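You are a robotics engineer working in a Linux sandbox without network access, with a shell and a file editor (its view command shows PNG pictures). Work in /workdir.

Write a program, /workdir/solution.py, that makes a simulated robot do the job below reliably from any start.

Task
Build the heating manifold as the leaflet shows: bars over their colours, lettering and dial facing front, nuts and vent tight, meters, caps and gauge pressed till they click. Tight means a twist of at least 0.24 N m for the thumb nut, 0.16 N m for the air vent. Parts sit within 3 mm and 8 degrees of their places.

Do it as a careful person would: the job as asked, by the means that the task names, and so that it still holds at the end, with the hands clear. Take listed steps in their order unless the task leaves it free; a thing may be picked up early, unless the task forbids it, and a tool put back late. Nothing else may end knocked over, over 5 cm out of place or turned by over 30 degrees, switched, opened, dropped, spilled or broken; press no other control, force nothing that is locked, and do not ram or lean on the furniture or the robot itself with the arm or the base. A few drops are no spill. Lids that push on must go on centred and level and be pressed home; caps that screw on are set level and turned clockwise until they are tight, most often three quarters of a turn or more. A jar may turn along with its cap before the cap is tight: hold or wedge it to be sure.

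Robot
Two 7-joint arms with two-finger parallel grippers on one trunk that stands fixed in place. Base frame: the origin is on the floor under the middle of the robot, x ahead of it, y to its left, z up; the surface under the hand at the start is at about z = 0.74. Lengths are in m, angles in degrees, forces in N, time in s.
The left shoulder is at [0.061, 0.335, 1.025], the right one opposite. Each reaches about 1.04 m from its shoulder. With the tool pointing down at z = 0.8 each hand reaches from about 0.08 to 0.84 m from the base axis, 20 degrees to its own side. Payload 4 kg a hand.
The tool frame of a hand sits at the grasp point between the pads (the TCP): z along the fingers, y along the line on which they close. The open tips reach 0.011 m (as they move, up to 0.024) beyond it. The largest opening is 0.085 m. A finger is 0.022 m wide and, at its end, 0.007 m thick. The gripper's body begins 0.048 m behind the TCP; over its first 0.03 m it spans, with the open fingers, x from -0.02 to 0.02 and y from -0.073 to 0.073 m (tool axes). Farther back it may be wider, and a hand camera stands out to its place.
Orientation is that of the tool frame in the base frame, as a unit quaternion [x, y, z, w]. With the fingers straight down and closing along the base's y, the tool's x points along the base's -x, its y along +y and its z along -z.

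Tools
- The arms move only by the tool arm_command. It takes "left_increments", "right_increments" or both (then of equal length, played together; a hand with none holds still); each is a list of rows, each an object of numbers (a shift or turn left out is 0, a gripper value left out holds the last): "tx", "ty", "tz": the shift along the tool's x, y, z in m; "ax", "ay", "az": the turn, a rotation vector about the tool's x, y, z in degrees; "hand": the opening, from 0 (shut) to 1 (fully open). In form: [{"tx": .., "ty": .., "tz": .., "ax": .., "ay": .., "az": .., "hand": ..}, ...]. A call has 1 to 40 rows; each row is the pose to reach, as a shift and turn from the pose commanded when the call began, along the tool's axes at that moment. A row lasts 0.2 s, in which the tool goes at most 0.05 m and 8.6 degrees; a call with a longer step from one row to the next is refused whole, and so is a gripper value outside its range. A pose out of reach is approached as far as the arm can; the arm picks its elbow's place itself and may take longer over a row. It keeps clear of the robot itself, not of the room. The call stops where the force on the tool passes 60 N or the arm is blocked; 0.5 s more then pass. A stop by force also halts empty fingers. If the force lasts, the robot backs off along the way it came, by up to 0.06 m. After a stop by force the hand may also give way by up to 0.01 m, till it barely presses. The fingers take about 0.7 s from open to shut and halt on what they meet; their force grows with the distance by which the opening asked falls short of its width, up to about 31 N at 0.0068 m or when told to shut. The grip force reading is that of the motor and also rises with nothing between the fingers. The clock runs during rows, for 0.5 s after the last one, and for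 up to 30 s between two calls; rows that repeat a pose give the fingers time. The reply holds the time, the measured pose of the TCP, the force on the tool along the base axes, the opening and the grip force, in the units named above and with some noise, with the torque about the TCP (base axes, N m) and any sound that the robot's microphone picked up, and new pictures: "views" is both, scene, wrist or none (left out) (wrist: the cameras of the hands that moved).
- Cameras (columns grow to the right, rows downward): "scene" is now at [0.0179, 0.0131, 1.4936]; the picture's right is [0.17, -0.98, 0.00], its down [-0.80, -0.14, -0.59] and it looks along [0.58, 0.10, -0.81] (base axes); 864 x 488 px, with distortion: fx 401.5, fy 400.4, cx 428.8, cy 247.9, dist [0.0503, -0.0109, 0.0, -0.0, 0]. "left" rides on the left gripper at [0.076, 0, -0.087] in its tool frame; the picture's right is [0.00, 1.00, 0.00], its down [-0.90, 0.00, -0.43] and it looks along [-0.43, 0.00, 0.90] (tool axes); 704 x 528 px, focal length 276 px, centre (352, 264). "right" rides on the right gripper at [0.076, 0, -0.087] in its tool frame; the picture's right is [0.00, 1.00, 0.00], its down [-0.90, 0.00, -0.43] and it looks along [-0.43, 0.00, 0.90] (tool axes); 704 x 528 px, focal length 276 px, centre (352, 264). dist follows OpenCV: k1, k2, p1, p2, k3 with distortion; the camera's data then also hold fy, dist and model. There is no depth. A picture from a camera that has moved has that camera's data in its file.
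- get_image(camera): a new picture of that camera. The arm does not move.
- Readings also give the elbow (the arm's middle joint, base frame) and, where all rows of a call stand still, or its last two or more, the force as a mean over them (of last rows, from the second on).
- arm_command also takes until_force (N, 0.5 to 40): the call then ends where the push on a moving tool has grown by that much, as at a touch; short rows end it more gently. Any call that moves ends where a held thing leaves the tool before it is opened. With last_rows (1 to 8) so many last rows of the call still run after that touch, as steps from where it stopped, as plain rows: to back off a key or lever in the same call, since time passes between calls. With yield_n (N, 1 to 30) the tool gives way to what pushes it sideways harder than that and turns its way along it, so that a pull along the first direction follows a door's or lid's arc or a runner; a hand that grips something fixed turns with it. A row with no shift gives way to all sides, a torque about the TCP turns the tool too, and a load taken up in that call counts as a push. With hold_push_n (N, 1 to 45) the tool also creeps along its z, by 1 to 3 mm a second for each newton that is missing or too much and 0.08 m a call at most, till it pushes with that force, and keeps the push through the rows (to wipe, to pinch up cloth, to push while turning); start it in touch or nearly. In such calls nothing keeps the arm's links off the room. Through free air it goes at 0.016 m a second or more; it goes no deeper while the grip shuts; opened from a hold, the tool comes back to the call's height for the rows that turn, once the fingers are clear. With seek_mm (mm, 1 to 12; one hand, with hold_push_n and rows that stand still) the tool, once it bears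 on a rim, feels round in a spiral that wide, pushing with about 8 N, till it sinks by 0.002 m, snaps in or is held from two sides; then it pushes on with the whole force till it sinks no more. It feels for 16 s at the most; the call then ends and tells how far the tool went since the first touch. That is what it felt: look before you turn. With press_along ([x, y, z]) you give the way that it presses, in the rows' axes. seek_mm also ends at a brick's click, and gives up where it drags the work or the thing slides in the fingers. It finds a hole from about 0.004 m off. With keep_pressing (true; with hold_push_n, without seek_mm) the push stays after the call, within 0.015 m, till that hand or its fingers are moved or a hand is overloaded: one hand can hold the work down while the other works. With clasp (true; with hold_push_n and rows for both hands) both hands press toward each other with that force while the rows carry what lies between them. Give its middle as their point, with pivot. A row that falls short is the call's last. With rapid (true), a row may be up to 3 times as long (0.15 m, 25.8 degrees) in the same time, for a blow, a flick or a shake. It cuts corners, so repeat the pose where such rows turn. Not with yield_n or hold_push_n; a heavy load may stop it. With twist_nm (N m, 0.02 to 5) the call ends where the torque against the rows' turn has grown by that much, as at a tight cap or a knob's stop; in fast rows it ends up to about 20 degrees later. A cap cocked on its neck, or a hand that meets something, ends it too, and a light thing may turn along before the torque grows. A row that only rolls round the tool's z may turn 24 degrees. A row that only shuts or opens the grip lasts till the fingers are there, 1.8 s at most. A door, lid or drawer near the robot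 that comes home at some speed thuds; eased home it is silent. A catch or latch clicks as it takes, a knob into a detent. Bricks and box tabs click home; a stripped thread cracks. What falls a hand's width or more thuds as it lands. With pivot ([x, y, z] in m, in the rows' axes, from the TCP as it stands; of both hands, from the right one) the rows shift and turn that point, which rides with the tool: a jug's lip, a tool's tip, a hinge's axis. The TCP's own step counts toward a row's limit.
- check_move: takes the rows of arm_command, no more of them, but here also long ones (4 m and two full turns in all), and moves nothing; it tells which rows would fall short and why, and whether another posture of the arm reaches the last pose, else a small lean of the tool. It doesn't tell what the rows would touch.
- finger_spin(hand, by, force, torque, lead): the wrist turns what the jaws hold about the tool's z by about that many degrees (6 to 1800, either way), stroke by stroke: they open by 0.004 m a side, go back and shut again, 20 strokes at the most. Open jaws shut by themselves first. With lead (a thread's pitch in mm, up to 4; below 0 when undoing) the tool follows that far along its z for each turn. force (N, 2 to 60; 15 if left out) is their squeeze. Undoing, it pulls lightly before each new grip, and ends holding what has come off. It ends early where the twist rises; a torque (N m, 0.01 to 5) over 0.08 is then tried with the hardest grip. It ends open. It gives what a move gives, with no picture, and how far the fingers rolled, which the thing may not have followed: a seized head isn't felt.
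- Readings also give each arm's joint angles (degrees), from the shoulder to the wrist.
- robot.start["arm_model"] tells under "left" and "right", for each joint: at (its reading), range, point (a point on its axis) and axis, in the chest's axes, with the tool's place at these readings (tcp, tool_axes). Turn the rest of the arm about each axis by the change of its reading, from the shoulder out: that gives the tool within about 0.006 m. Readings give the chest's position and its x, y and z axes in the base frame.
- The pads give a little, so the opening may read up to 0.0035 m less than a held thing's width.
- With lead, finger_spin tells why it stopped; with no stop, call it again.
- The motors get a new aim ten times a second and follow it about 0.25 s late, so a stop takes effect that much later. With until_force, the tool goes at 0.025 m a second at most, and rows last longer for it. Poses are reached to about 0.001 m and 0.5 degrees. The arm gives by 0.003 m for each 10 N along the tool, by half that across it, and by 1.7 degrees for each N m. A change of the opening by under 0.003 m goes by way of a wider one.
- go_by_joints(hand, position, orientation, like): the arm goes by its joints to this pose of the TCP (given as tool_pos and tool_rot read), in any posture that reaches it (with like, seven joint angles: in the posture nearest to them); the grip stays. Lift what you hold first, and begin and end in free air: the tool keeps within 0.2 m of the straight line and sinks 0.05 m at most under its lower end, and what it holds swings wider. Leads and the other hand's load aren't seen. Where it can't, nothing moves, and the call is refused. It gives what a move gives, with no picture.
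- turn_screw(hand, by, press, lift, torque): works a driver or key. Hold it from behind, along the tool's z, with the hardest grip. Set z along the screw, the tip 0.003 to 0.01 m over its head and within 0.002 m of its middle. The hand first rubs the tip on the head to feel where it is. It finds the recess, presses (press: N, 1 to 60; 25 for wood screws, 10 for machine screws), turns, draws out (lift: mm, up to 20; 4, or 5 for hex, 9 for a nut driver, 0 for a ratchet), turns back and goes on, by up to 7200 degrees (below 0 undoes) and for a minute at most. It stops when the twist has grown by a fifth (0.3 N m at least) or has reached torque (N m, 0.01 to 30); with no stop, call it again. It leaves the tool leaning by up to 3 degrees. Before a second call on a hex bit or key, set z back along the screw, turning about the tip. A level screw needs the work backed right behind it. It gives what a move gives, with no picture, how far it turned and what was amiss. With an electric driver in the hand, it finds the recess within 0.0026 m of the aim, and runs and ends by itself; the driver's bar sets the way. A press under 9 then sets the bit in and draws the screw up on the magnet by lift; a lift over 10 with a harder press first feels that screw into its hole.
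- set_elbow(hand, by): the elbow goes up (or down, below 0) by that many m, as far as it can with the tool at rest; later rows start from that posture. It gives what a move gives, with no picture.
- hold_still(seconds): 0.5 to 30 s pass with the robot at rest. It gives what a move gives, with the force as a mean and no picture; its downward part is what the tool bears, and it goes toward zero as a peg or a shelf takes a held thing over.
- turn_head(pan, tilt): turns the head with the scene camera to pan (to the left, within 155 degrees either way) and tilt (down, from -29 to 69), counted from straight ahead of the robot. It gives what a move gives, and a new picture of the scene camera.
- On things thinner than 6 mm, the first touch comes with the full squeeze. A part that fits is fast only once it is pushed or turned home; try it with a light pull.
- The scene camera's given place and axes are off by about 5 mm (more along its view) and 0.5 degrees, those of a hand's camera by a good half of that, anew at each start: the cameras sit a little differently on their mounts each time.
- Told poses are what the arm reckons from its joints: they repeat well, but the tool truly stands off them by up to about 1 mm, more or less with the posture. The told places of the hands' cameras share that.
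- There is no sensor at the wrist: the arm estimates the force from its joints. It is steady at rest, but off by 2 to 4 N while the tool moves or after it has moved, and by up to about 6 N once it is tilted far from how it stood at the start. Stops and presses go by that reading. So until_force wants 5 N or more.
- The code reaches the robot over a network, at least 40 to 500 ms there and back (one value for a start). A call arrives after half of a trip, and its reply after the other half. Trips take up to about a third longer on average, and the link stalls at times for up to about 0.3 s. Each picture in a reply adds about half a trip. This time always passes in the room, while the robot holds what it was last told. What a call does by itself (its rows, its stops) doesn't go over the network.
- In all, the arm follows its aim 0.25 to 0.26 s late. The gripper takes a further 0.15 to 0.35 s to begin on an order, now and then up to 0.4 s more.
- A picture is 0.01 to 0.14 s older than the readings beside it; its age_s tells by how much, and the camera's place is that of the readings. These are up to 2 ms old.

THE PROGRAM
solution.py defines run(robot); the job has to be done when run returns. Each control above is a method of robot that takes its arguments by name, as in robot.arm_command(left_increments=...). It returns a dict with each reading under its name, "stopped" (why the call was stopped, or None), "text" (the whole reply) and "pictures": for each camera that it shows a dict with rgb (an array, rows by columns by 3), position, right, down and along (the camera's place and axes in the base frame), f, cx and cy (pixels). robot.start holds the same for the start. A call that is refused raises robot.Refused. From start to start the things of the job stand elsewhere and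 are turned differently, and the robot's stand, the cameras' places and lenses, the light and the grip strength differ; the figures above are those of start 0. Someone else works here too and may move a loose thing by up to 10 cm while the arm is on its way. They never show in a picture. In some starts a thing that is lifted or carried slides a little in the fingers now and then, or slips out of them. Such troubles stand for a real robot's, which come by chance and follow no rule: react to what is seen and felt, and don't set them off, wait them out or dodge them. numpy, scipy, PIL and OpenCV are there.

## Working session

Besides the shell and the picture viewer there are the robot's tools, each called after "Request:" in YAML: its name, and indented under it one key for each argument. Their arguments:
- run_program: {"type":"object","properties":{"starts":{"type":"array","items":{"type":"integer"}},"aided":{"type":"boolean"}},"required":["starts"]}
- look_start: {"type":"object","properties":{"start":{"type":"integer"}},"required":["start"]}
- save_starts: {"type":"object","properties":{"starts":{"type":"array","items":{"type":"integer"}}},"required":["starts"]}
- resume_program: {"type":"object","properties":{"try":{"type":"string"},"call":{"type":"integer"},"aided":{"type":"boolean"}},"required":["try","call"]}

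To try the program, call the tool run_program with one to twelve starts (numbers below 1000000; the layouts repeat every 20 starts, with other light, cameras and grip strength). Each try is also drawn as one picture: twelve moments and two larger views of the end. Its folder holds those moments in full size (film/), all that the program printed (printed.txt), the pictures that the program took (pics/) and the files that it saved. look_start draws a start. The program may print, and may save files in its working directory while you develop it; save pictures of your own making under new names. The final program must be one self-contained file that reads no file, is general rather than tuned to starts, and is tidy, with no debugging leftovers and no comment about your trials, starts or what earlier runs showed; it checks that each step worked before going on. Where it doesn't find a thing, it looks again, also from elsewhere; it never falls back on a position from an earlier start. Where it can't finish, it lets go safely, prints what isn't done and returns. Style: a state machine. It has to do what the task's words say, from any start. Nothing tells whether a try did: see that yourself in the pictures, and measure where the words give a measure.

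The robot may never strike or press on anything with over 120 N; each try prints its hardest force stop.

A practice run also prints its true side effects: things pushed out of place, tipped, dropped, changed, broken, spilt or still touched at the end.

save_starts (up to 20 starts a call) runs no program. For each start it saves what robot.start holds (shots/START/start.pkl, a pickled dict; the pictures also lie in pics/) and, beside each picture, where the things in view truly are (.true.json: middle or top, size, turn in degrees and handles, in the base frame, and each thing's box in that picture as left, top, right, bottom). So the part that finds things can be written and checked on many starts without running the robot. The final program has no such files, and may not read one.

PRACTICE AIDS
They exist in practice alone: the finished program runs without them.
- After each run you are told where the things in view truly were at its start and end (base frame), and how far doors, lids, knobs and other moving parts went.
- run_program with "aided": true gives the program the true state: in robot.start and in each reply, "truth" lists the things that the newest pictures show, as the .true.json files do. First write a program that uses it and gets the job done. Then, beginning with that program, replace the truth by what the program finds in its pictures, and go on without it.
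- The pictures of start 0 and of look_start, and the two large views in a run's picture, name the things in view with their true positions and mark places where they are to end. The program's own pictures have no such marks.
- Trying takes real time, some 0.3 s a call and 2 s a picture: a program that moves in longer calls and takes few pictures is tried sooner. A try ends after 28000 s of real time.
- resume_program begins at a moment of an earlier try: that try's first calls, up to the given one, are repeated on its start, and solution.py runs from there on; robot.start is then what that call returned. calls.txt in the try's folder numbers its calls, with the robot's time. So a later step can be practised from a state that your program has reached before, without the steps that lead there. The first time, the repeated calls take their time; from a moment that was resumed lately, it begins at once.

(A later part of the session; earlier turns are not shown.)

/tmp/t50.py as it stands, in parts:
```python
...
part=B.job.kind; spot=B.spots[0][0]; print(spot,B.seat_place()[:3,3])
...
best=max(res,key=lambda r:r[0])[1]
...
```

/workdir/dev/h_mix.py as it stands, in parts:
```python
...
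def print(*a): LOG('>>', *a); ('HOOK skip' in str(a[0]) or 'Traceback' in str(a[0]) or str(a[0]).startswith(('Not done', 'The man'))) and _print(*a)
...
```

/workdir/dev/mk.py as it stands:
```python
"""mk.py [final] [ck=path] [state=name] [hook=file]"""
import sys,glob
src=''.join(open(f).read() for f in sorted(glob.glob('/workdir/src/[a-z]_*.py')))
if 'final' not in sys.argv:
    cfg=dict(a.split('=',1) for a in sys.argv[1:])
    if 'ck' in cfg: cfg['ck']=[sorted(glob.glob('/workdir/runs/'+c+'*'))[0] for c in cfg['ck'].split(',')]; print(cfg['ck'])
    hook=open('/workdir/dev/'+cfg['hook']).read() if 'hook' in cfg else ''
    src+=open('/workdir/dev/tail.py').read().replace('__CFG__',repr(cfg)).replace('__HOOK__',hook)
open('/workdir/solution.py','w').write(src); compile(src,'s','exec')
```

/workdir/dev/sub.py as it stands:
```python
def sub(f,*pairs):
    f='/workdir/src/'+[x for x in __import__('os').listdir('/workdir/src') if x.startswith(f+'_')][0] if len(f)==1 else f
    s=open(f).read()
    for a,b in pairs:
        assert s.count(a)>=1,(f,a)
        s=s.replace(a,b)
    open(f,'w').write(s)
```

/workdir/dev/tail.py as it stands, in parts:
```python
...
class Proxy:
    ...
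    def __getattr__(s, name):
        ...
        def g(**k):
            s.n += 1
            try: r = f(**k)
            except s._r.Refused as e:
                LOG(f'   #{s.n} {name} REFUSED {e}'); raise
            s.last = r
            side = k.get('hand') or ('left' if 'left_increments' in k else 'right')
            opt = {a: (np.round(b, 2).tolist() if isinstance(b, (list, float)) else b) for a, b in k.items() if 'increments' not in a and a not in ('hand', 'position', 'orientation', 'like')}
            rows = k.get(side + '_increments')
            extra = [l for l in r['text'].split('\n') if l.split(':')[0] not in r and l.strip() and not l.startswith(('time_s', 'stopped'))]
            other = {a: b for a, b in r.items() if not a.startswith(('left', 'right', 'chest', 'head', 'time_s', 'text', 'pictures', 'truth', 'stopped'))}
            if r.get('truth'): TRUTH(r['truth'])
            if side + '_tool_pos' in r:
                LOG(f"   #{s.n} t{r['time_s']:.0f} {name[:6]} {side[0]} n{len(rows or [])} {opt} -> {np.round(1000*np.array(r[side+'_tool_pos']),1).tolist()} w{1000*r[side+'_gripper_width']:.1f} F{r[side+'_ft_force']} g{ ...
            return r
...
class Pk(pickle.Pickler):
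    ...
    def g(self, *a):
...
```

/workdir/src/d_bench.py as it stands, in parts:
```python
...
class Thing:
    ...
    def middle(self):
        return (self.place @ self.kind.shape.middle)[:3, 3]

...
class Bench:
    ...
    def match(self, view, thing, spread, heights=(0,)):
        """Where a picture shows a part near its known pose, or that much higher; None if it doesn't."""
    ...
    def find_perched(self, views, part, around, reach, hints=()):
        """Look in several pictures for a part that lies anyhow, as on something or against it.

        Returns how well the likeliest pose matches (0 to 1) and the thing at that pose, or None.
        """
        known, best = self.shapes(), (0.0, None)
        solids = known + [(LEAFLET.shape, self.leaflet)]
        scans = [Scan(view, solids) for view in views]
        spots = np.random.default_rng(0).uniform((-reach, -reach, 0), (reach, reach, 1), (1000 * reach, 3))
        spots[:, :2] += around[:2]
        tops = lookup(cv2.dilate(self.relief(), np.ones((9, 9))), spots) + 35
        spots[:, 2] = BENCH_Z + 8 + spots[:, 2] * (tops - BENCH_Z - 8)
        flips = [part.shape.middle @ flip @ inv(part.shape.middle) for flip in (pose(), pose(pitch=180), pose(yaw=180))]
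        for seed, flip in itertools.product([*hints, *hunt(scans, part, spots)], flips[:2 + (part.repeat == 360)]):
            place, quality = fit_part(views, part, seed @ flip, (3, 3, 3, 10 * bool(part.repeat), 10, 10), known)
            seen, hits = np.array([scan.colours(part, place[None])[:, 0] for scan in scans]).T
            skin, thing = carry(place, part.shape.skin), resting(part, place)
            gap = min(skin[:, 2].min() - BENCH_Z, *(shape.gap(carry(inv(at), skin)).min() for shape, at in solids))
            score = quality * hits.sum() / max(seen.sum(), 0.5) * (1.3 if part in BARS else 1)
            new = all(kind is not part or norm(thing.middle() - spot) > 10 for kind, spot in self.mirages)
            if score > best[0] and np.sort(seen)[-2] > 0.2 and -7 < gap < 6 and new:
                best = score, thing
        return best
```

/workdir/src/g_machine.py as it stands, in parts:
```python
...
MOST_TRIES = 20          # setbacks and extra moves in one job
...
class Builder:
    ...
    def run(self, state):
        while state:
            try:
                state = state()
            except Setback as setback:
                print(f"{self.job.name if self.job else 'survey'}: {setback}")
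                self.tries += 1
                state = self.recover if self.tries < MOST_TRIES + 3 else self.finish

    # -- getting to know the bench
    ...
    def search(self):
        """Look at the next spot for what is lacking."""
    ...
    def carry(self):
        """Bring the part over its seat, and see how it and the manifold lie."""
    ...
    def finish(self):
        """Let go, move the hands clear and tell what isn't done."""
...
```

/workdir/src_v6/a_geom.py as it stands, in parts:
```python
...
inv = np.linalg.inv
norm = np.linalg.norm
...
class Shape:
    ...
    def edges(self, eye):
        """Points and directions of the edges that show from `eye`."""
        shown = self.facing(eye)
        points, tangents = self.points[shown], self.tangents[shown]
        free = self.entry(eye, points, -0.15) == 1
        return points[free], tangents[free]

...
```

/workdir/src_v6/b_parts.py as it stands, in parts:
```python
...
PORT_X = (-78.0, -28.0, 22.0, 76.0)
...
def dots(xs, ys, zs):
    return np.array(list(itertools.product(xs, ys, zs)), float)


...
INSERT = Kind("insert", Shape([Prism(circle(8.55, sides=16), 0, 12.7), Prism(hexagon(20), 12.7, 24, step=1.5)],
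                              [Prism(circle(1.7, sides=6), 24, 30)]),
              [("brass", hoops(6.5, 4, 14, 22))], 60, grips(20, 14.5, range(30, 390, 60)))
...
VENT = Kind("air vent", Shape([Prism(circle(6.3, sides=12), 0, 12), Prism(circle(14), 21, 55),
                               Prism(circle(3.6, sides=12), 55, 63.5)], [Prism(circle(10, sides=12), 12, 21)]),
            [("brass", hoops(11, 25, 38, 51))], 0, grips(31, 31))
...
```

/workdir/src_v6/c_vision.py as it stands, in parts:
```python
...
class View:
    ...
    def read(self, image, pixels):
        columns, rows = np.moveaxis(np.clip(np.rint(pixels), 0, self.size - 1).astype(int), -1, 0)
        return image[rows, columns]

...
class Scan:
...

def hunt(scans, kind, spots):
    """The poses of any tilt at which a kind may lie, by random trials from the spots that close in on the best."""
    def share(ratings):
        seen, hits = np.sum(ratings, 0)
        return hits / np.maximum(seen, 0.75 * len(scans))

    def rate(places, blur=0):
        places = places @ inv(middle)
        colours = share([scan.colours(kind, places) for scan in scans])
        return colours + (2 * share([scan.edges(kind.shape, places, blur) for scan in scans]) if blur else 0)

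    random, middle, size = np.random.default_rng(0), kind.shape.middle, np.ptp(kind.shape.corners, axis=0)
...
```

View /tmp/a.png

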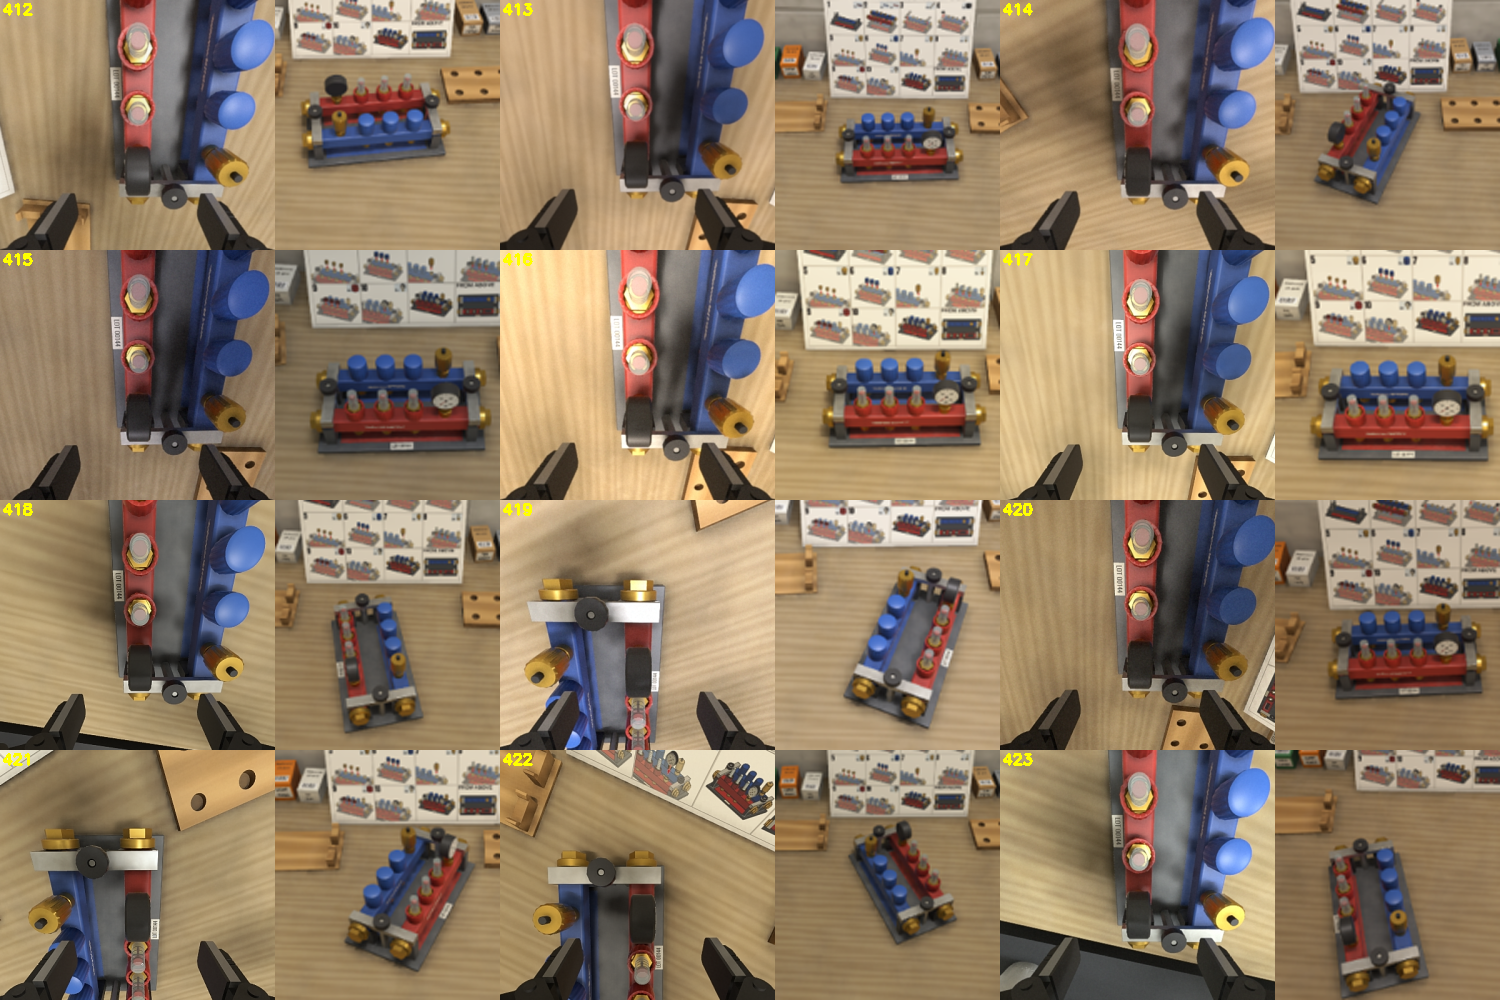

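```bash
cd /workdir; cat > dev/twists.py <<'E'
import sys,glob,re,numpy as np
for run in sorted(glob.glob('/workdir/runs/%s_*'%sys.argv[1])):
    out=[];cur=None
    for l in open(run+'/log.txt'):
        if re.match(r'\[\d+\] tighten',l): cur=[]
        elif re.match(r'\[\d+\]',l) and cur is not None:
            t=sorted(cur[-8:]); out.append('%.2f/%.2f(n%d)'%(np.mean(t[-4:]),t[-1],len(cur))); cur=None
        elif cur is not None and (m:=re.search(r' T(-?[\d.]+) j3',l)): cur.append(float(m[1]))
    print(run[-3:],*out)
E
python3 dev/twists.py 035; n=$(grep -n "manifold is not" runs/035_start421/log.txt | cut -d: -f1); sed -n "$((n-14)),$((n+22))p" runs/035_start421/log.txt | cut -c1-140
```

```text
412 0.43/0.51(n39) 0.58/0.76(n39) 0.47/0.53(n29)
413 0.61/0.75(n39) 0.47/0.53(n39) 0.64/0.70(n29)
414 0.62/0.85(n39) 0.61/0.76(n39) 0.55/0.70(n29)
415 0.52/0.60(n39) 0.49/0.61(n39) 0.52/0.68(n29)
416 0.76/0.90(n39) 0.32/0.36(n39) 0.43/0.49(n29)
417 0.69/0.87(n39) 0.52/0.61(n39) 0.68/0.73(n29)
418 0.40/0.42(n39) 0.38/0.47(n39) 0.50/0.51(n29)
419 0.40/0.53(n39) 0.39/0.54(n39) 0.53/0.62(n29)
420 0.35/0.47(n39) 0.47/0.51(n39) 0.27/0.34(n29)
421 0.44/0.58(n39) 0.36/0.49(n39) 0.27/0.31(n29)
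422 0.23/0.31(n39) 0.18/0.27(n39) 0.11/0.17(n29)
423 0.45/0.54(n39) 0.55/0.59(n39) 0.63/0.70(n29)
[321] seat air vent
   #322 t851 arm_co r n3 {} -> [677.1, 66.0, 892.0] w30.7 F[1.8, -0.3, -0.6] g24 T0.16 j3,7 3,-13 ey-127   
   #323 t853 arm_co r n9 {'until_force': 8} -> [677.0, 65.7, 876.1] w30.7 F[1.0, -1.1, 3.1] g24 T0.16 j3,7 2,-12 ey-127   
[323] release air vent
   #324 t854 arm_co r n1 {} -> [676.7, 65.7, 874.0] w44.1 F[1.8, -0.3, 0.6] g0 T0.18 j3,7 2,-12 ey-127   
   #325 t857 arm_co r n6 {} -> [670.5, 63.5, 908.1] w44.1 F[1.3, -0.4, -1.5] g0 T0.12 j3,7 2,-12 ey-132   
   #326 t859 arm_co r n3 {} -> [670.2, 63.5, 923.8] w44.1 F[1.4, -0.7, -1.3] g0 T0.06 j3,7 2,-12 ey-132   
   #327 t860 arm_co r n1 {'views': 'wrist'} -> [670.2, 63.7, 923.5] w85.3 F[1.2, -0.8, -0.8] g0 T0.09 j3,7 2,-12 ey-132   
[327] inspect air vent
     match air vent [-0.2, 2.4, 4.0, 0.0]
   #328 t864 arm_co r n15 {} -> [349.0, -341.7, 1070.1] w85.3 F[0.2, 0.1, -0.6] g0 T0.13 j3,7 12,2 ey-339   
   #329 t868 arm_co l n10 {} -> [574.7, 196.7, 960.4] w85.3 F[0.7, -0.4, 1.1] g0 T-0.11 j3,7 -5,46 ey289   
   #330 t869 arm_co l n5 {'views': 'wrist'} -> [679.5, 66.2, 907.0] w85.3 F[0.0, -0.2, 0.7] g0 T-0.03 j3,7 -10,67 ey209   
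     fit track d [-0.6, 0.6, 0.1, 0.1, 0.0] at [610.0, 99.1, 781.3] q0.37
>> air vent: the manifold is not where it was
[330] recover air vent
   #331 t871 arm_co l n2 {} -> [679.3, 66.2, 921.0] w85.3 F[0.8, -0.5, 1.1] g0 T0.1 j3,7 -10,67 ey209   
   #332 t872 arm_co l n1 {'views': 'wrist'} -> [679.4, 66.3, 921.5] w85.3 F[0.6, -0.6, 1.0] g0 T0.09 j3,7 -10,67 ey209   
[332] choose air vent
[332] search air vent
   #333 t875 arm_co l n10 {} -> [596.7, 58.0, 910.3] w85.3 F[0.5, -1.1, 0.2] g0 T0.08 j3,7 1,6 ey223   
   #334 t876 arm_co l n1 {'views': 'wrist'} -> [592.5, 57.6, 909.6] w85.3 F[-0.1, -1.2, -0.1] g0 T0.08 j3,7 2,3 ey219   
      lacking [] missing [] leaflet [835.0, 58.0] datum [np.float64(-0.3), np.float64(0.4)] cpu 2.4
[334] choose air vent
[334] inspect air vent
     match air vent [1.1, -0.6, 2.3, 0.0]
[334] regrip air vent
   #335 t881 arm_co l n4 {'views': 'wrist'} -> [678.8, 67.7, 929.8] w85.3 F[-0.9, -1.0, 0.7] g0 T0.01 j3,7 4,2 ey191   
     match air vent [-0.1, -0.5, 0.0, -0.0]
   #336 t882 arm_co l n1 {} -> [678.9, 67.4, 929.7] w40.0 F[-0.6, -0.9, 0.9] g0 T0.0 j3,7 4,2 ey190   
   #337 t883 arm_co l n2 {} -> [678.9, 67.4, 909.6] w40.0 F[0.2, -1.0, 1.4] g0 T0.11 j3,7 4,2 ey190   
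   #338 t886 arm_co l n9 {'until_force': 12} -> [679.0, 67.7, 872.2] w40.0 F[0.3, -1.2, 2.0] g0 T0.06 j3,7 4,2 ey186   
   #339 t887 arm_co l n1 {} -> [678.9, 67.6, 872.2] w30.7 F[0.2, -1.5, 1.4] g24 T0.02 j3,7 4,2 ey186   
     plan air vent left air vent [679.1, 67.3, 818.1, -23.3, 0.0] hand yaw 157 lean 0  cpu 0.5
[339] tighten air vent
   #340 t890 arm_co l n11 {} -> [679.3, 67.2, 872.4] w40.0 F[-0.1, -0.4, 0.4] g0 T0.01 j3,7 17,-69 ey163   
   #341 t896 arm_co l n20 {} -> [679.3, 67.3, 871.8] w30.4 F[0.6, -1.5, 0.5] g7 T0.13 j3,7 -8,72 ey208   
```

```bash
cd /workdir; for r in 413 415; do n=$(grep -n "is not where" runs/035_start$r/log.txt | head -1 | cut -d: -f1); sed -n "$((n-5)),$((n+26))p" runs/035_start$r/log.txt | grep -v "set_el" | cut -c1-130; echo; done
```

```text
[149] choose thumb nut 1
     plan thumb nut 2 left thumb nut [645.3, 417.7, 740.0, 0.0, 0.0] hand yaw 195 lean -10  cpu 0.3
[149] approach thumb nut 2
   #150 t415 arm_co l n10 {} -> [628.0, 354.4, 880.4] w85.3 F[0.5, -1.0, 0.2] g0 T0.04 j3,7 10,12 ey322   
   #151 t417 arm_co l n6 {'views': 'wrist'} -> [636.2, 416.7, 806.9] w85.3 F[0.0, 0.4, 0.1] g0 T0.03 j3,7 13,3 ey335   
>> thumb nut 2: the thumb nut is not where it was
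     plan thumb nut 2 left thumb nut [645.3, 417.7, 740.0, 0.0, 0.0] hand yaw 195 lean -10  cpu 0.1
[151] choose thumb nut 2
     plan thumb nut 2 left thumb nut [611.1, 380.4, 740.0, -0.0, 0.0] hand yaw 180 lean -10  cpu 0.3
[151] approach thumb nut 2
   #152 t420 arm_co l n9 {'views': 'wrist'} -> [600.9, 380.2, 807.9] w85.3 F[0.6, -1.5, 1.0] g0 T0.08 j3,7 9,16 ey336   
>> thumb nut 2: the thumb nut is not where it was
     plan thumb nut 2 left thumb nut [611.1, 380.4, 740.0, -0.0, 0.0] hand yaw 180 lean -10  cpu 1.2
[152] choose thumb nut 2
     plan thumb nut 2 left thumb nut [577.9, 345.1, 740.0, 0.0, 0.0] hand yaw 180 lean -10  cpu 0.3
[152] approach thumb nut 2
   #153 t422 arm_co l n3 {'views': 'wrist'} -> [566.5, 344.6, 807.8] w85.3 F[2.4, 0.6, -0.2] g0 T0.01 j3,7 10,13 ey315   
     plan thumb nut 2 left thumb nut [577.8, 344.8, 740.0, 0.0, 0.0] hand yaw 180 lean -10  cpu 1.0
[153] grasp thumb nut 2
   #154 t425 arm_co l n1 {} -> [566.8, 344.6, 807.6] w44.0 F[2.3, 0.0, -0.1] g0 T0.02 j3,7 10,13 ey315   
   #155 t427 arm_co l n2 {} -> [572.1, 345.1, 787.4] w44.0 F[0.4, -0.8, 0.6] g0 T0.08 j3,7 8,14 ey321   
   #156 t428 arm_co l n5 {'until_force': 12} -> [574.2, 345.1, 768.5] w44.0 F[1.6, 0.2, 0.9] g0 T-0.03 j3,7 8,14 ey319   
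   #157 t430 arm_co l n1 {} -> [574.1, 345.0, 768.6] w32.1 F[1.8, 0.5, 0.6] g42 T-0.01 j3,7 8,14 ey319   
   #158 t432 arm_co l n4 {} -> [574.1, 344.9, 791.1] w32.1 F[2.3, 0.0, -1.2] g42 T0.03 j3,7 9,13 ey317   
[158] carry thumb nut 2
   #159 t435 arm_co l n14 {'views': 'wrist'} -> [611.0, -114.3, 898.6] w32.1 F[0.4, 0.1, 0.6] g42 T0.04 j3,7 3,6 ey114   
     fit follow_slide d [-0.9, 0.2, 0.8, -0.0, 0.3] at [612.8, -116.2, 879.0] q0.61
     fit follow_slide d [-0.7, 0.2, -3.3, 0.0, 1.0] at [612.4, -115.9, 878.0] q0.60
     fit follow_slide d [-0.0, 0.1, -0.1, 0.0, 0.1] at [613.4, -116.6, 870.0] q0.25
     fit follow_slide d [-1.3, 0.3, -0.4, 0.0, 0.4] at [612.4, -115.9, 865.0] q0.31
     fit follow_slide d [1.1, 0.1, -0.5, -0.0, 0.1] at [609.8, -113.3, 879.6] q0.24
     fit follow_slide d [-1.3, 0.0, -4.2, -0.0, 1.8] at [616.4, -119.3, 884.9] q0.38

[277] choose cap 1
     plan cap 2 right cap [518.2, -266.9, 740.0, 0.0, 0.0] hand yaw 195 lean -0  cpu 0.2
[277] approach cap 2
   #278 t865 arm_co l n13 {} -> [347.8, 443.6, 1070.8] w85.3 F[-0.4, -0.8, -0.6] g0 T0.12 j3,7 16,22 ey336   
   #279 t868 arm_co r n11 {'views': 'wrist'} -> [517.3, -267.3, 823.3] w85.3 F[-2.1, -0.3, 0.3] g0 T0.1 j3,7 3,9 ey-293   
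>> cap 2: the cap is not where it was
     plan cap 2 right cap [518.2, -266.9, 740.0, 0.0, 0.0] hand yaw 195 lean -0  cpu 0.2
[279] choose cap 2
     plan cap 2 right cap [560.7, -286.5, 740.0, -0.0, 0.0] hand yaw 180 lean 0  cpu 0.1
[279] approach cap 2
   #280 t871 arm_co r n3 {'views': 'wrist'} -> [561.0, -286.6, 825.0] w85.3 F[-0.9, -0.2, 1.2] g0 T0.07 j3,7 6,0 ey-294   
>> cap 2: the cap is not where it was
     plan cap 2 right cap [560.7, -286.5, 740.0, -0.0, 0.0] hand yaw 180 lean 0  cpu 0.7
[280] choose cap 2
     plan cap 2 right cap [599.9, -304.7, 740.0, -0.0, 0.0] hand yaw 180 lean 0  cpu 0.1
[280] approach cap 2
   #281 t873 arm_co r n2 {'views': 'wrist'} -> [599.9, -304.0, 824.7] w85.3 F[-0.7, 0.1, -0.5] g0 T0.02 j3,7 6,2 ey-304   
     plan cap 2 right cap [600.0, -304.7, 740.0, -0.0, 0.0] hand yaw 180 lean 0  cpu 0.7
[281] grasp cap 2
   #282 t876 arm_co r n1 {} -> [599.9, -304.3, 824.6] w47.1 F[-0.6, 0.3, -0.1] g0 T0.02 j3,7 6,2 ey-304   
   #283 t877 arm_co r n2 {} -> [599.6, -304.2, 804.0] w47.1 F[-1.4, -0.4, 0.8] g0 T0.02 j3,7 6,2 ey-303   
   #284 t879 arm_co r n6 {'until_force': 12} -> [600.0, -305.0, 778.9] w47.1 F[-0.6, -0.2, 0.4] g0 T0.08 j3,7 6,2 ey-301   
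   #285 t881 arm_co r n1 {} -> [600.3, -305.1, 779.3] w34.4 F[-0.6, -0.2, 0.7] g26 T0.04 j3,7 6,2 ey-302   
   #286 t883 arm_co r n4 {} -> [600.0, -305.1, 801.0] w34.4 F[-1.0, 0.1, 0.4] g25 T0.19 j3,7 6,2 ey-302   
[286] carry cap 2
   #287 t887 arm_co r n12 {'views': 'wrist'} -> [600.0, 78.0, 904.4] w34.4 F[-1.3, 0.2, -0.4] g26 T0.09 j3,7 -7,22 ey-124   
     fit follow_slide d [-0.6, 0.3, 1.0, 0.0, 0.3] at [600.0, 77.3, 884.5] q0.65
     fit follow_slide d [-0.9, 0.3, -3.6, 0.0, 0.1] at [599.8, 77.0, 884.1] q0.64
     fit follow_slide d [0.7, 0.2, 0.2, 0.0, 0.5] at [600.4, 78.4, 875.3] q0.27
     fit follow_slide d [1.3, 0.2, 0.4, 0.0, 0.8] at [600.8, 79.0, 870.1] q0.30
     fit follow_slide d [4.0, 0.2, 2.1, 0.0, 2.4] at [599.1, 76.1, 883.4] q0.44
     fit follow_slide d [-0.9, -0.0, -1.9, 0.0, 0.1] at [602.4, 82.4, 887.3] q0.24
```

```bash
cd /workdir; cat > dev/twists.py <<'E'
import sys,glob,re,numpy as np
for run in sorted(glob.glob('/workdir/runs/%s_*'%sys.argv[1])):
    out=[];cur=None
    for l in open(run+'/log.txt'):
        if re.match(r'\[\d+\] tighten',l): cur=[]
        elif re.match(r'\[\d+\]',l) and cur is not None:
            T=np.array([c[0] for c in cur]); t=sorted(T[-8:]); idle=np.median(T[1:-9:2]); back=np.median(T[0:-9:2])
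            out.append('%.2f-(%.2f)=%.2f [open %.2f g%d]'%(np.mean(t[-4:]),idle,np.mean(t[-4:])-idle,back,cur[-1][1])); 
            if run[-3:] in sys.argv[2:]: print(T.tolist())
            cur=None
        elif cur is not None and (m:=re.search(r' g(\d+) T(-?[\d.]+) j3',l)): cur.append((float(m[2]),int(m[1])))
    print(run[-3:],*out)
E
python3 dev/twists.py 035 422 421
```

```text
412 0.43-(-0.11)=0.54 [open -0.12 g32] 0.58-(0.02)=0.56 [open -0.01 g32] 0.47-(-0.00)=0.48 [open 0.04 g32]
413 0.61-(0.00)=0.61 [open -0.01 g41] 0.47-(-0.03)=0.50 [open -0.07 g42] 0.64-(0.00)=0.64 [open -0.03 g41]
414 0.62-(0.14)=0.48 [open 0.10 g41] 0.61-(0.00)=0.61 [open -0.06 g41] 0.55-(-0.01)=0.55 [open -0.06 g41]
415 0.52-(0.18)=0.34 [open 0.14 g26] 0.49-(0.13)=0.36 [open 0.13 g26] 0.52-(0.02)=0.50 [open 0.04 g26]
416 0.76-(0.05)=0.70 [open 0.00 g45] 0.32-(-0.20)=0.52 [open -0.25 g45] 0.43-(-0.26)=0.69 [open -0.17 g45]
417 0.69-(0.03)=0.66 [open 0.08 g36] 0.52-(-0.01)=0.53 [open 0.01 g36] 0.68-(0.01)=0.67 [open -0.02 g36]
418 0.40-(0.06)=0.34 [open 0.03 g23] 0.38-(0.07)=0.31 [open 0.00 g22] 0.50-(0.18)=0.32 [open 0.22 g23]
419 0.40-(0.07)=0.33 [open 0.04 g33] 0.39-(0.06)=0.33 [open -0.04 g33] 0.53-(-0.03)=0.55 [open -0.04 g33]
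420 0.35-(-0.13)=0.48 [open -0.11 g31] 0.47-(0.04)=0.43 [open -0.04 g32] 0.27-(-0.12)=0.40 [open -0.15 g31]
[0.13, 0.02, 0.06, -0.06, 0.0, 0.0, -0.01, -0.1, -0.01, 0.07, -0.01, 0.09, 0.0, 0.02, -0.07, 0.1, 0.03, 0.06, -0.06, -0.01, -0.02, 0.02, 0.05, -0.02, -0.02, 0.03, 0.1, 0.07, 0.03, -0.07, -0.04, 0.28, 0.5, 0.58, 0.23, 0.05, 0.42, 0.16, 0.24]
[0.12, 0.05, 0.11, 0.05, 0.1, -0.07, -0.03, -0.03, 0.01, -0.13, 0.04, -0.06, 0.06, 0.0, -0.05, -0.1, 0.04, -0.08, 0.01, -0.03, 0.13, -0.06, 0.03, -0.03, -0.05, -0.03, -0.02, -0.04, -0.01, 0.1, -0.04, 0.27, 0.32, 0.49, 0.3, 0.33, 0.0, 0.22, 0.29]
[0.01, 0.13, 0.02, -0.1, 0.01, -0.06, 0.05, -0.12, -0.02, -0.09, 0.02, -0.06, 0.01, -0.06, -0.03, -0.04, 0.0, -0.13, -0.03, 0.16, -0.12, 0.22, 0.31, 0.1, 0.21, 0.18, 0.26, 0.25, 0.25]
421 0.44-(0.02)=0.42 [open 0.00 g24] 0.36-(-0.03)=0.39 [open 0.03 g24] 0.27-(-0.06)=0.33 [open 0.01 g24]
[-0.15, -0.1, -0.16, -0.03, -0.16, 0.14, -0.13, -0.23, -0.15, -0.3, -0.13, -0.09, -0.25, 0.0, -0.06, -0.18, -0.04, -0.02, -0.17, -0.11, -0.24, -0.16, -0.19, -0.06, -0.15, -0.22, -0.19, -0.12, -0.03, 0.01, -0.21, 0.04, 0.1, 0.21, 0.31, 0.16, -0.03, 0.18, 0.21]
[-0.22, -0.23, -0.14, -0.15, -0.25, -0.01, -0.06, -0.19, -0.09, -0.16, -0.16, -0.08, -0.08, 0.03, -0.18, -0.09, -0.07, 0.0, 0.01, -0.17, -0.09, -0.09, -0.16, -0.21, -0.08, 0.06, -0.16, -0.19, -0.22, 0.1, 0.1, -0.11, -0.08, 0.27, 0.03, -0.04, 0.16, 0.22, 0.06]
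[-0.15, -0.09, -0.12, -0.22, -0.05, -0.14, -0.23, -0.06, -0.1, -0.2, -0.26, -0.21, -0.23, -0.27, -0.1, -0.05, -0.18, -0.01, -0.36, -0.18, -0.1, 0.06, 0.02, 0.06, 0.07, 0.14, -0.08, -0.02, 0.17]
422 0.23-(-0.10)=0.33 [open -0.15 g23] 0.18-(-0.09)=0.27 [open -0.14 g23] 0.11-(-0.16)=0.27 [open -0.16 g23]
423 0.45-(-0.04)=0.49 [open -0.04 g37] 0.55-(0.03)=0.52 [open -0.03 g36] 0.63-(0.04)=0.59 [open 0.01 g37]
```

```bash
cd /workdir; grep -H "left the tool\|mm apart, and not" runs/0{1[2-9],2,3}*/log.txt | grep ">>" | sed -e 's/runs.//' -e 's/.log.txt:>>//' | cut -c1-75 | awk '{print}' | grep "left the tool" | sed 's/stopped in//; s/hand.*//' | tr '\n' ';' | fold -w 4000; echo; cat dev/slides.py | head -30; for r in 412 420 422; do grep -n -B7 "^>>.*left the tool" runs/035_start$r/log.txt | grep "#\|\[.*\] [a-z]" | grep -v fit | cut -c1-150; echo; done
```

```text
import sys,re,glob,numpy as np
# true offset of the carried part from the TCP, at lift and later
for d in sorted(sum((glob.glob('/workdir/runs/'+a) for a in sys.argv[1:]),[])):
    out=[]; job=None; T=[]; ref=None; st=None
    for l in open(d+'/log.txt'):
        m=re.match(r'\[(\d+)\] (\w+) (.*)',l)
        if m:
            st=m[2]; job=m[3]
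            if st=='grasp': ref=None; worst=0
            continue
        m=re.match(r'\s+T (.*) (\[.*\])',l)
        if m: T.append((m[1],np.array(eval(m[2])))); continue
        m=re.match(r'\s+#(\d+) .*?-> (\[.*?\]) w([\d.]+)',l)
        if m:
            p=np.array(eval(m[2]))
            if st in('grasp','carry','seat') and T and 'until' not in l and 'seek' not in l:
                n,v=min(T,key=lambda t:np.linalg.norm(t[1][:3]-p))
                dist=np.linalg.norm(v[:3]-p)
                if dist<60:
                    if ref is None: ref=(n,v[2]-p[2])
                    elif n==ref[0] and abs(v[2]-p[2]-ref[1])>2.4: out.append(f'{job}#{m[1]}:{v[2]-p[2]-ref[1]:.0f}'); ref=(n,v[2]-p[2])
            T=[]
    print(d.split('/')[-1],out)
433-   #251 t677 arm_co r n1 {} -> [453.8, -418.9, 819.8] w33.3 F[-0.6, 1.9, 0.2] g0 T-0.03 j3,7 9,27 ey-359   
434-   #252 t678 arm_co r n2 {} -> [454.6, -418.9, 799.4] w33.3 F[-0.2, -0.3, 1.1] g0 T-0.25 j3,7 9,27 ey-363   
435-   #253 t680 arm_co r n5 {'until_force': 12} -> [453.8, -418.4, 778.6] w33.3 F[-2.1, -0.2, 1.1] g0 T-0.14 j3,7 8,28 ey-367   
436-   #254 t681 arm_co r n1 {} -> [453.8, -418.4, 778.7] w19.9 F[-1.3, 0.1, 2.3] g32 T-0.11 j3,7 8,27 ey-366   
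437-   #255 t682 arm_co r n4 {} -> [454.3, -418.8, 801.1] w19.9 F[-1.3, -0.6, -1.8] g32 T-0.24 j3,7 9,27 ey-362   
438-[255] carry insert 2
439-   #256 t684 arm_co r n11 {'views': 'wrist'} -> [517.7, -150.1, 891.6] w0.0 F[-3.1, 4.2, 0.1] g24 T-0.06 j3,7 6,10 ey-237 @ 10 (right hand): the h

375-   #223 t648 arm_co r n1 {} -> [643.3, -144.7, 831.6] w32.8 F[-0.3, 1.4, 1.1] g0 T0.01 j3,7 -3,112 ey-266   
376-   #224 t649 arm_co r n3 {} -> [641.2, -142.7, 799.0] w32.8 F[-0.7, -0.3, 2.6] g0 T-0.16 j3,7 -2,108 ey-264   
377-   #225 t650 arm_co r n5 {'until_force': 12} -> [640.3, -139.1, 781.5] w32.8 F[-1.2, -0.5, 1.7] g0 T-0.2 j3,7 -2,108 ey-261   
378-   #226 t652 arm_co r n1 {} -> [640.3, -139.3, 781.5] w20.0 F[-1.2, -0.8, 2.0] g31 T-0.2 j3,7 -2,108 ey-261   
379-   #227 t654 arm_co r n4 {} -> [639.8, -139.5, 803.4] w0.0 F[-0.1, 0.7, 1.2] g24 T-0.07 j3,7 -2,107 ey-263   
380-[227] carry insert 1
381-   #228 t654 arm_co r n12 {} -> [639.9, -139.4, 804.8] w0.0 F[-0.1, -0.4, 2.0] g25 T-0.09 j3,7 -2,107 ey-264 @ 1 (right hand): the held thing left
401-   #235 t671 arm_co r n1 {} -> [635.6, -144.2, 830.5] w32.8 F[-0.3, 0.3, 1.1] g0 T-0.02 j3,7 6,70 ey-244   
402-   #236 t672 arm_co r n3 {} -> [636.8, -140.5, 799.5] w32.8 F[-0.3, -0.3, 0.6] g0 T-0.03 j3,7 6,70 ey-242   
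403-   #237 t674 arm_co r n5 {'until_force': 12} -> [638.2, -136.8, 781.1] w32.8 F[0.1, -0.5, 1.8] g0 T-0.07 j3,7 6,71 ey-236   
404-   #238 t675 arm_co r n1 {} -> [638.2, -136.8, 781.0] w20.0 F[0.4, -0.7, 1.7] g30 T-0.05 j3,7 6,71 ey-236   
405-   #239 t676 arm_co r n4 {} -> [638.3, -137.2, 803.2] w20.0 F[0.6, -0.4, -1.0] g31 T0.02 j3,7 6,70 ey-238   
406-[239] carry insert 1
407-   #240 t679 arm_co r n12 {'views': 'wrist'} -> [643.1, -10.2, 888.7] w0.0 F[-1.9, 2.7, 0.2] g24 T0.09 j3,7 14,38 ey-162 @ 9 (right hand): the hel

409-   #240 t729 arm_co r n1 {} -> [603.9, -340.5, 820.2] w32.8 F[-1.0, -1.2, 0.1] g0 T-0.26 j3,7 -5,19 ey-357   
410-   #241 t730 arm_co r n2 {} -> [603.7, -340.6, 799.0] w32.8 F[-2.0, 0.4, 1.6] g0 T-0.23 j3,7 -4,16 ey-356   
411-   #242 t732 arm_co r n5 {'until_force': 12} -> [604.1, -341.5, 778.1] w32.8 F[-1.6, -1.7, 0.7] g0 T-0.1 j3,7 -4,16 ey-357   
412-   #243 t734 arm_co r n1 {} -> [604.1, -341.5, 778.4] w20.0 F[-2.0, -1.5, 0.9] g23 T-0.08 j3,7 -4,16 ey-357   
413-   #244 t736 arm_co r n4 {} -> [604.4, -341.4, 800.4] w20.0 F[-0.7, -1.6, -1.0] g23 T-0.05 j3,7 -4,16 ey-356   
414-[244] carry insert 2
415-   #245 t738 arm_co r n10 {'views': 'wrist'} -> [552.8, -148.3, 876.1] w0.0 F[-3.4, 0.0, 1.9] g18 T-0.29 j3,7 -5,-1 ey-259 @ 8 (right hand): the h
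```

```bash
cd /workdir; grep -H "^>>.*left the tool" runs/*/log.txt | sed -e 's/runs.//' -e 's/.log.txt:>>//' -e 's/: stopped in row/ r/' -e 's/ (.*//' | tr '\n' ';' | fold -w 4000; echo; python3 dev/slides.py '01[2-9]_*' '02[0-9]_*' '03*' | grep -v "\[\]" | cut -c1-220
```

```text
012_start11 setback r 2;012_start5 setback r 8;012_start6 setback r 14;013_start11 cap 2 r 12;013_start11 cap 2 r 22;014_start112 thumb nut 2 r 4;014_start112 thumb nut 2 r 4;014_start112 thumb nut 2 r 4;018_start11 strap 2 r 1;018_start119 strap 2 r 2;018_start9 thumb nut 1 r 5;019_start9 thumb nut 2 r 4;023_start200 cap 1 r 9;023_start202 thumb nut 2 r 9;023_start207 insert 3 r 9;023_start207 insert 3 r 10;023_start207 gauge r 11;023_start215 strap 1 r 7;023_start215 strap 2 r 8;023_start219 air vent r 8;023_start219 air vent r 10;024_start301 blue bar r 3;024_start301 cap 2 r 17;024_start301 collar 2 r 8;024_start305 insert 3 r 8;024_start309 blue bar r 16;024_start313 insert 1 r 8;026_start116 red bar r 3;026_start116 air vent r 6;026_start119 red bar r 2;026_start215 red bar r 12;026_start305 thumb nut 2 r 1;027_start401 insert 2 r 8;027_start402 insert 3 r 18;027_start403 red bar r 11;027_start410 red bar r 7;030_start13 meter 1 r 9;030_start13 meter 1 r 8;030_start400 air vent r 8;030_start408 strap 1 r 2;030_start408 strap 1 r 8;030_start408 strap 2 r 9;030_start408 strap 2 r 9;031_start17 blue bar r 1;034_start0 red bar r 4;034_start0 insert 3 r 3;034_start11 insert 3 r 8;034_start11 insert 3 r 4;034_start4 red bar r 3;034_start6 blue bar r 7;034_start6 cap 1 r 2;034_start6 meter 1 r 3;034_start7 strap 2 r 8;034_start7 insert 1 r 9;034_start8 insert 2 r 4;034_start8 air vent r 9;034_start8 air vent r 6;034_start9 blue bar r 13;035_start412 insert 2 r 10;035_start420 insert 1 r 1;035_start420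 insert 1 r 9;035_start422 insert 2 r 8;
012_start11 ['blue bar#38:-6']
012_start6 ['insert 1#102:-3']
012_start8 ['strap 2#60:-4']
013_start6 ['thumb nut 2#111:-4']
014_start103 ['blue bar#45:-4', 'collar 2#321:3']
018_start113 ['thumb nut 1#82:-6', 'collar 2#402:4']
024_start300 ['strap 2#95:-3']
024_start301 ['cap 1#235:3']
024_start302 ['meter 2#409:-7', 'collar 1#453:4']
024_start309 ['strap 1#127:38']
024_start310 ['collar 3#413:3']
026_start114 ['collar 3#450:-11']
026_start116 ['insert 2#422:-3']
026_start119 ['red bar#31:-16', 'red bar#52:-4']
028_start403 ['red bar#109:-3', 'red bar#110:-6']
029_start309 ['blue bar#91:-4']
030_start13 ['collar 3#820:3']
030_start14 ['red bar#117:-3']
030_start16 ['blue bar#58:-3']
030_start19 ['red bar#70:-4']
030_start400 ['blue bar#55:-3', 'meter 2#469:-23']
030_start404 ['strap 1#84:-3', 'strap 1#89:2']
030_start405 ['meter 1#314:-4']
030_start408 ['strap 1#98:-21', 'insert 1#337:-3', 'meter 2#454:-10']
031_start17 ['blue bar#112:-3']
034_start0 ['red bar#71:-26', 'blue bar#129:-3']
034_start1 ['red bar#69:-3']
034_start11 ['blue bar#81:-6', 'meter 2#484:-22']
034_start2 ['strap 1#99:-5']
034_start3 ['red bar#97:-3']
034_start4 ['strap 1#101:-3', 'strap 1#104:3']
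034_start7 ['red bar#68:-3', 'insert 1#261:-3']
034_start8 ['strap 1#118:-2', 'meter 1#797:-21', 'meter 1#798:-3', 'collar 2#1049:3']
034_start9 ['red bar#47:-5', 'blue bar#90:-7', 'blue bar#91:-3']
```

```bash
cd /workdir; cat > /tmp/p3.py <<'E'
exec(open('/workdir/dev/sub.py').read())
sub('c',
('''def hunt(scans, kind, spots):
    """The poses of any tilt at which a kind may lie, by random trials from the spots that close in on the best."""
''','''def hunt(scans, kind, spots, decoys):
    """The poses of any tilt at which a kind may lie, by random trials from the spots that close in on the best.

    Poses with their middle near one of the `decoys` don't count.
    """
'''),
('''        places = places @ inv(middle)
        colours = share([scan.colours(kind, places) for scan in scans])
        return colours + (2 * share([scan.edges(kind.shape, places, blur) for scan in scans]) if blur else 0)
''','''        fair = np.all([norm(places[:, :3, 3] - decoy, axis=1) > 12 for decoy in decoys], 0)
        places = places @ inv(middle)
        colours = share([scan.colours(kind, places) for scan in scans])
        return fair * (colours + (2 * share([scan.edges(kind.shape, places, blur) for scan in scans]) if blur else 0))
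'''))
sub('d',
('''        for seed, flip in itertools.product([*hints, *hunt(scans, part, spots)], flips[:2 + (part.repeat == 360)]):
''','''        mirages = [spot for kind, spot in self.mirages if kind is part]
        ports = [port for bar in self.things if bar.kind in BARS and part in (INSERT, VENT)   # they are of brass too
                 for port in carry(bar.place, dots(PORT_X, [0], (40, 52)))]
        seeds = [*hints, *hunt(scans, part, spots, mirages + ports)]
        for seed, flip in itertools.product(seeds, flips[:2 + (part.repeat == 360)]):
'''),
('''            new = all(kind is not part or norm(thing.middle() - spot) > 10 for kind, spot in self.mirages)
''','''            new = all(norm(thing.middle() - spot) > 10 for spot in mirages)
'''))
sub('g',
('''        while state:
            try:
                state = state()
            except Setback as setback:
                print(f"{self.job.name if self.job else 'survey'}: {setback}")
                self.tries += 1
                state = self.recover if self.tries < MOST_TRIES + 3 else self.finish
''','''        """Go from state to state. Whatever goes wrong leads to recovery, and in the end to a safe stop."""
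        while state != self.finish:
            try:
                state = state()
            except Exception as setback:
                print(f"{self.job.name if self.job else 'survey'}: {setback}")
                self.tries += 1
                state = self.recover if self.tries < MOST_TRIES + 3 else self.finish
        self.finish()
'''))
E
python3 /tmp/p3.py; python3 dev/mk.py final; cat dev/tail.py; cat /tmp/t50.py
```

```text
# ---- development harness
import pickle, os, time, io, traceback
CFG = dict(__CFG__)
class Proxy:
    def __init__(s, robot, n): s._r, s.n, s.start, s.Refused, s.last = robot, n, robot.start, robot.Refused, None
    def __getattr__(s, name):
        f = getattr(s._r, name)
        def g(**k):
            s.n += 1
            try: r = f(**k)
            except s._r.Refused as e:
                LOG(f'   #{s.n} {name} REFUSED {e}'); raise
            s.last = r
            side = k.get('hand') or ('left' if 'left_increments' in k else 'right')
            opt = {a: (np.round(b, 2).tolist() if isinstance(b, (list, float)) else b) for a, b in k.items() if 'increments' not in a and a not in ('hand', 'position', 'orientation', 'like')}
            rows = k.get(side + '_increments')
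            extra = [l for l in r['text'].split('\n') if l.split(':')[0] not in r and l.strip() and not l.startswith(('time_s', 'stopped'))]
            other = {a: b for a, b in r.items() if not a.startswith(('left', 'right', 'chest', 'head', 'time_s', 'text', 'pictures', 'truth', 'stopped'))}
            if r.get('truth'): TRUTH(r['truth'])
            if side + '_tool_pos' in r:
                LOG(f"   #{s.n} t{r['time_s']:.0f} {name[:6]} {side[0]} n{len(rows or [])} {opt} -> {np.round(1000*np.array(r[side+'_tool_pos']),1).tolist()} w{1000*r[side+'_gripper_width']:.1f} F{r[side+'_ft_force']} g{r[side+'_finger_force']:.0f} T{r[side+'_ft_torque'][2]} j3,7 {r[side+'_joint angles'][2]:.0f},{r[side+'_joint angles'][6]:.0f} ey{1000*r[side+'_elbow'][1]:.0f} {(r['stopped'] or '').split('; the commanded')[0].replace('the force on the tool changed by as much as was asked','TOUCH').replace('stopped in row','@')} {other or ''} {extra or ''}")
            return r
        return g
_SEEN = []
def TRUTH(t):
    things = t['things'] if isinstance(t, dict) and 'things' in t else t
    if isinstance(things, dict): things = [x for v in things.values() for x in (v['things'] if isinstance(v, dict) else v)]
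    for x in things:
        if 'centre' not in x: continue
        key = (x['name'], np.r_[1000 * np.array(x['centre']), x['yaw'], x['tilt']])
        if not any(n == key[0] and abs(v - key[1])[:3].max() < 1.5 and abs(v[4] - key[1][4]) < 2 and (abs(v[3] - key[1][3]) < 2 or 'nut' not in n and 'vent' not in n) for n, v in _SEEN):
            _SEEN.append(key); LOG('        T', key[0], np.round(key[1]).astype(int).tolist())
_LOGF = []
def LOG(*a):
    if not _LOGF: _LOGF.append(open('log.txt', 'w'))
    _print(*a, file=_LOGF[0], flush=True)
_print = print
def print(*a):
    _print(*a); LOG('>>', *a)
def xyz(T): return np.round(np.r_[T[:3, 3], wrap(yaw_of(T)), tilt_of(T)], 1).tolist()
KINDS = {v.name: v for v in list(globals().values()) + FALLEN if isinstance(v, Kind)}
class Pk(pickle.Pickler):
    def persistent_id(s, o):
        if isinstance(o, Proxy): return 'robot'
        if isinstance(o, Kind): return o.name
        if isinstance(o, dict) and 'pictures' in o: return 'reply'
    def reducer_override(s, o):
        if isinstance(o, type) and globals().get(o.__name__) is o and o.__name__ in ('Builder', 'Arm', 'Bench', 'Thing', 'Job', 'Plan', 'View', 'Shape', 'Prism', 'Grip', 'Way', 'Sign'):
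            return eval, (f"__import__('builtins')._G['{o.__name__}']",)
        return NotImplemented
def unpk(path, robot):
    import builtins; builtins._G = globals()
    class U(pickle.Unpickler):
        def persistent_load(s, i): return robot if i == 'robot' else None if i == 'reply' else KINDS[i]
    return U(open(path, 'rb')).load()
def wrap_state(name):
    f = getattr(Builder, name)
    def g(self, *a):
        os.makedirs('ck', exist_ok=True)
        with open(f'ck/{self.robot.n:04d}_{name}.pk', 'wb') as o: Pk(o).dump(self)
        t = time.process_time(); LOG(f'[{self.robot.n}] {name} {self.job.name if self.job else ""}')
        r = f(self, *a)
        if name in ('choose', 'approach', 'regrip') and self.job and self.plan and self.plan.arm:
            p = self.plan; c = p.arm.coordinates(p.thing.place @ p.grip.place)
            LOG('     plan', self.job.name, p.arm.side, p.thing.kind.name, xyz(p.thing.place), 'hand yaw %.0f lean %.0f' % (c[3], c[4]), 'RELAY ' + p.result.kind.name + str(xyz(p.result.place)) if p.result else '', 'cpu', round(time.process_time() - t, 1))
        if name in ('calibrate', 'search', 'examine'):
            LOG('     ', 'lacking', [k.name for k in self.lacking()], 'missing', [t.kind.name for t in self.bench.missing], 'leaflet', xyz(self.bench.leaflet)[:2], 'datum', [round(a.datum[2], 1) for a in self.arms], 'cpu', round(time.process_time() - t, 1))
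            for t in self.bench.things:
                if name == 'calibrate' or t.kind.part in self.bench.astray and t.holder in (None, t): LOG('     ', t.kind.name, xyz(t.place))
        return r
    g.__name__ = name
    setattr(Builder, name, g)
for _n in 'survey calibrate search examine choose approach drag grasp carry seat press tighten release inspect regrip set_down recover finish'.split(): wrap_state(_n)
_fit = fit
def fit(views, shape, place, *a, **k):
    r = _fit(views, shape, place, *a, **k)
    import sys as _s
    fr = _s._getframe(1)
    if fr.f_code.co_name == 'track' or 'self' in fr.f_locals and isinstance(fr.f_locals['self'], Builder): LOG('     fit', fr.f_code.co_name, 'd', xyz(inv(place) @ r[0]), 'at', xyz(r[0])[:3], 'q%.2f' % r[1])
    return r
_match = Bench.match
def match(self, view, thing, *a):
    r = _match(self, view, thing, *a)
    LOG('     match', thing.kind.name, None if r is None else xyz(inv(thing.place) @ r)[:4])
    return r
Bench.match = match
_fp0 = Bench.find_perched
def find_perched(self, views, part, around, reach, *a):
    s, t = r = _fp0(self, views, part, around, reach, *a)
    LOG('>> hunt', reach, part.name, 's%.2f' % s, *((t.kind.name[len(part.name):], np.round(t.middle()).astype(int).tolist(), round(tilt_of(t.place))) if t else ()))
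    return r
Bench.find_perched = find_perched
_choose0, _SEEN1 = Builder.choose, []
def choose(self):
    if any(j.done and j.name == CFG.get("until", "").replace("_", " ") for j in self.jobs): raise StopIteration
    if CFG.get("until") == "one":
        _SEEN1.append(sum(j.done for j in self.jobs))
        if _SEEN1[-1] > _SEEN1[0]: raise StopIteration
    return _choose0(self)
Builder.choose = choose
__HOOK__
def run(robot):
    try:
        if CFG.get('ck'):
            CFG['ck'] = min(CFG['ck'], key=lambda c: sum(norm(a.tool[:3, 3] + a.datum - 1000 * np.array(robot.start[a.side + '_tool_pos'])) for a in unpk(c, None).arms))
            n = int(os.path.basename(CFG['ck'])[:4]); p = Proxy(robot, n); b = unpk(CFG['ck'], p)
            state = getattr(b, CFG.get('state') or os.path.basename(CFG['ck'])[5:-3])
            fresh = leaflet_jobs()
            for j, k in zip(b.jobs, fresh):
                for a, v in vars(k).items():
                    if a not in ('base', 'thing') and (a not in vars(j) or a in ('seat', 'entry', 'clicks', 'twist', 'thread')): setattr(j, a, v)
            for arm in b.arms:
                arm.reply = robot.start
        else:
            p = Proxy(robot, 0); b = Builder(p); state = b.choose
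        b.run(state)
    except StopIteration: pass
    except Exception:
        print(traceback.format_exc())
exec(open('/workdir/dev/lib.py').read())
run,n=sys.argv[1],int(sys.argv[2])
B=_U(open(glob.glob(f'/workdir/runs/{run}/ck/{n:04d}_search.pk')[0],'rb')).load(); b=B.bench
part=B.job.kind; spot=B.spots[0][0]; print(spot,B.seat_place()[:3,3])
calls=[c for c in pics(run) if c>n][:2]; views=[pview(run,c,B)[0] for c in calls]
known=b.shapes(); solids=known+[(LEAFLET.shape,b.leaflet)]; scans=[Scan(v,solids) for v in views]
res=[]
for seed in [raised(B.seat_place(),z) for z in (0,4)]:
    place, quality = fit_part(views, part, seed, (3, 3, 3, 10 * bool(part.repeat), 10, 10), known)
    seen, hits = np.array([scan.colours(part, place[None])[:, 0] for scan in scans]).T
    skin, thing = carry(place, part.shape.skin), resting(part, place)
    gaps=[skin[:, 2].min() - BENCH_Z]+[shape.gap(carry(inv(where), skin)).min() for shape, where in solids]
    k=np.argmin(gaps)
    print('q%.2f c%.2f'%(quality,hits.sum()/max(seen.sum(),.5)),seen,hits,'gap %.1f'%gaps[k],(['bench']+[t.kind.name for t in b.located()]+['leaflet'])[k],thing.kind.name,thing.middle().round(),round(tilt_of(thing.place)))
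    res.append((quality*hits.sum()/max(seen.sum(),.5),place))
best=max(res,key=lambda r:r[0])[1]
ims=[draw(v,[(part.shape,best)],3,40,known) for v in views]
cv2.imwrite('/tmp/a.png',np.hstack([cv2.resize(x,(int(x.shape[1]*450/x.shape[0]),450)) for x in ims]))
```

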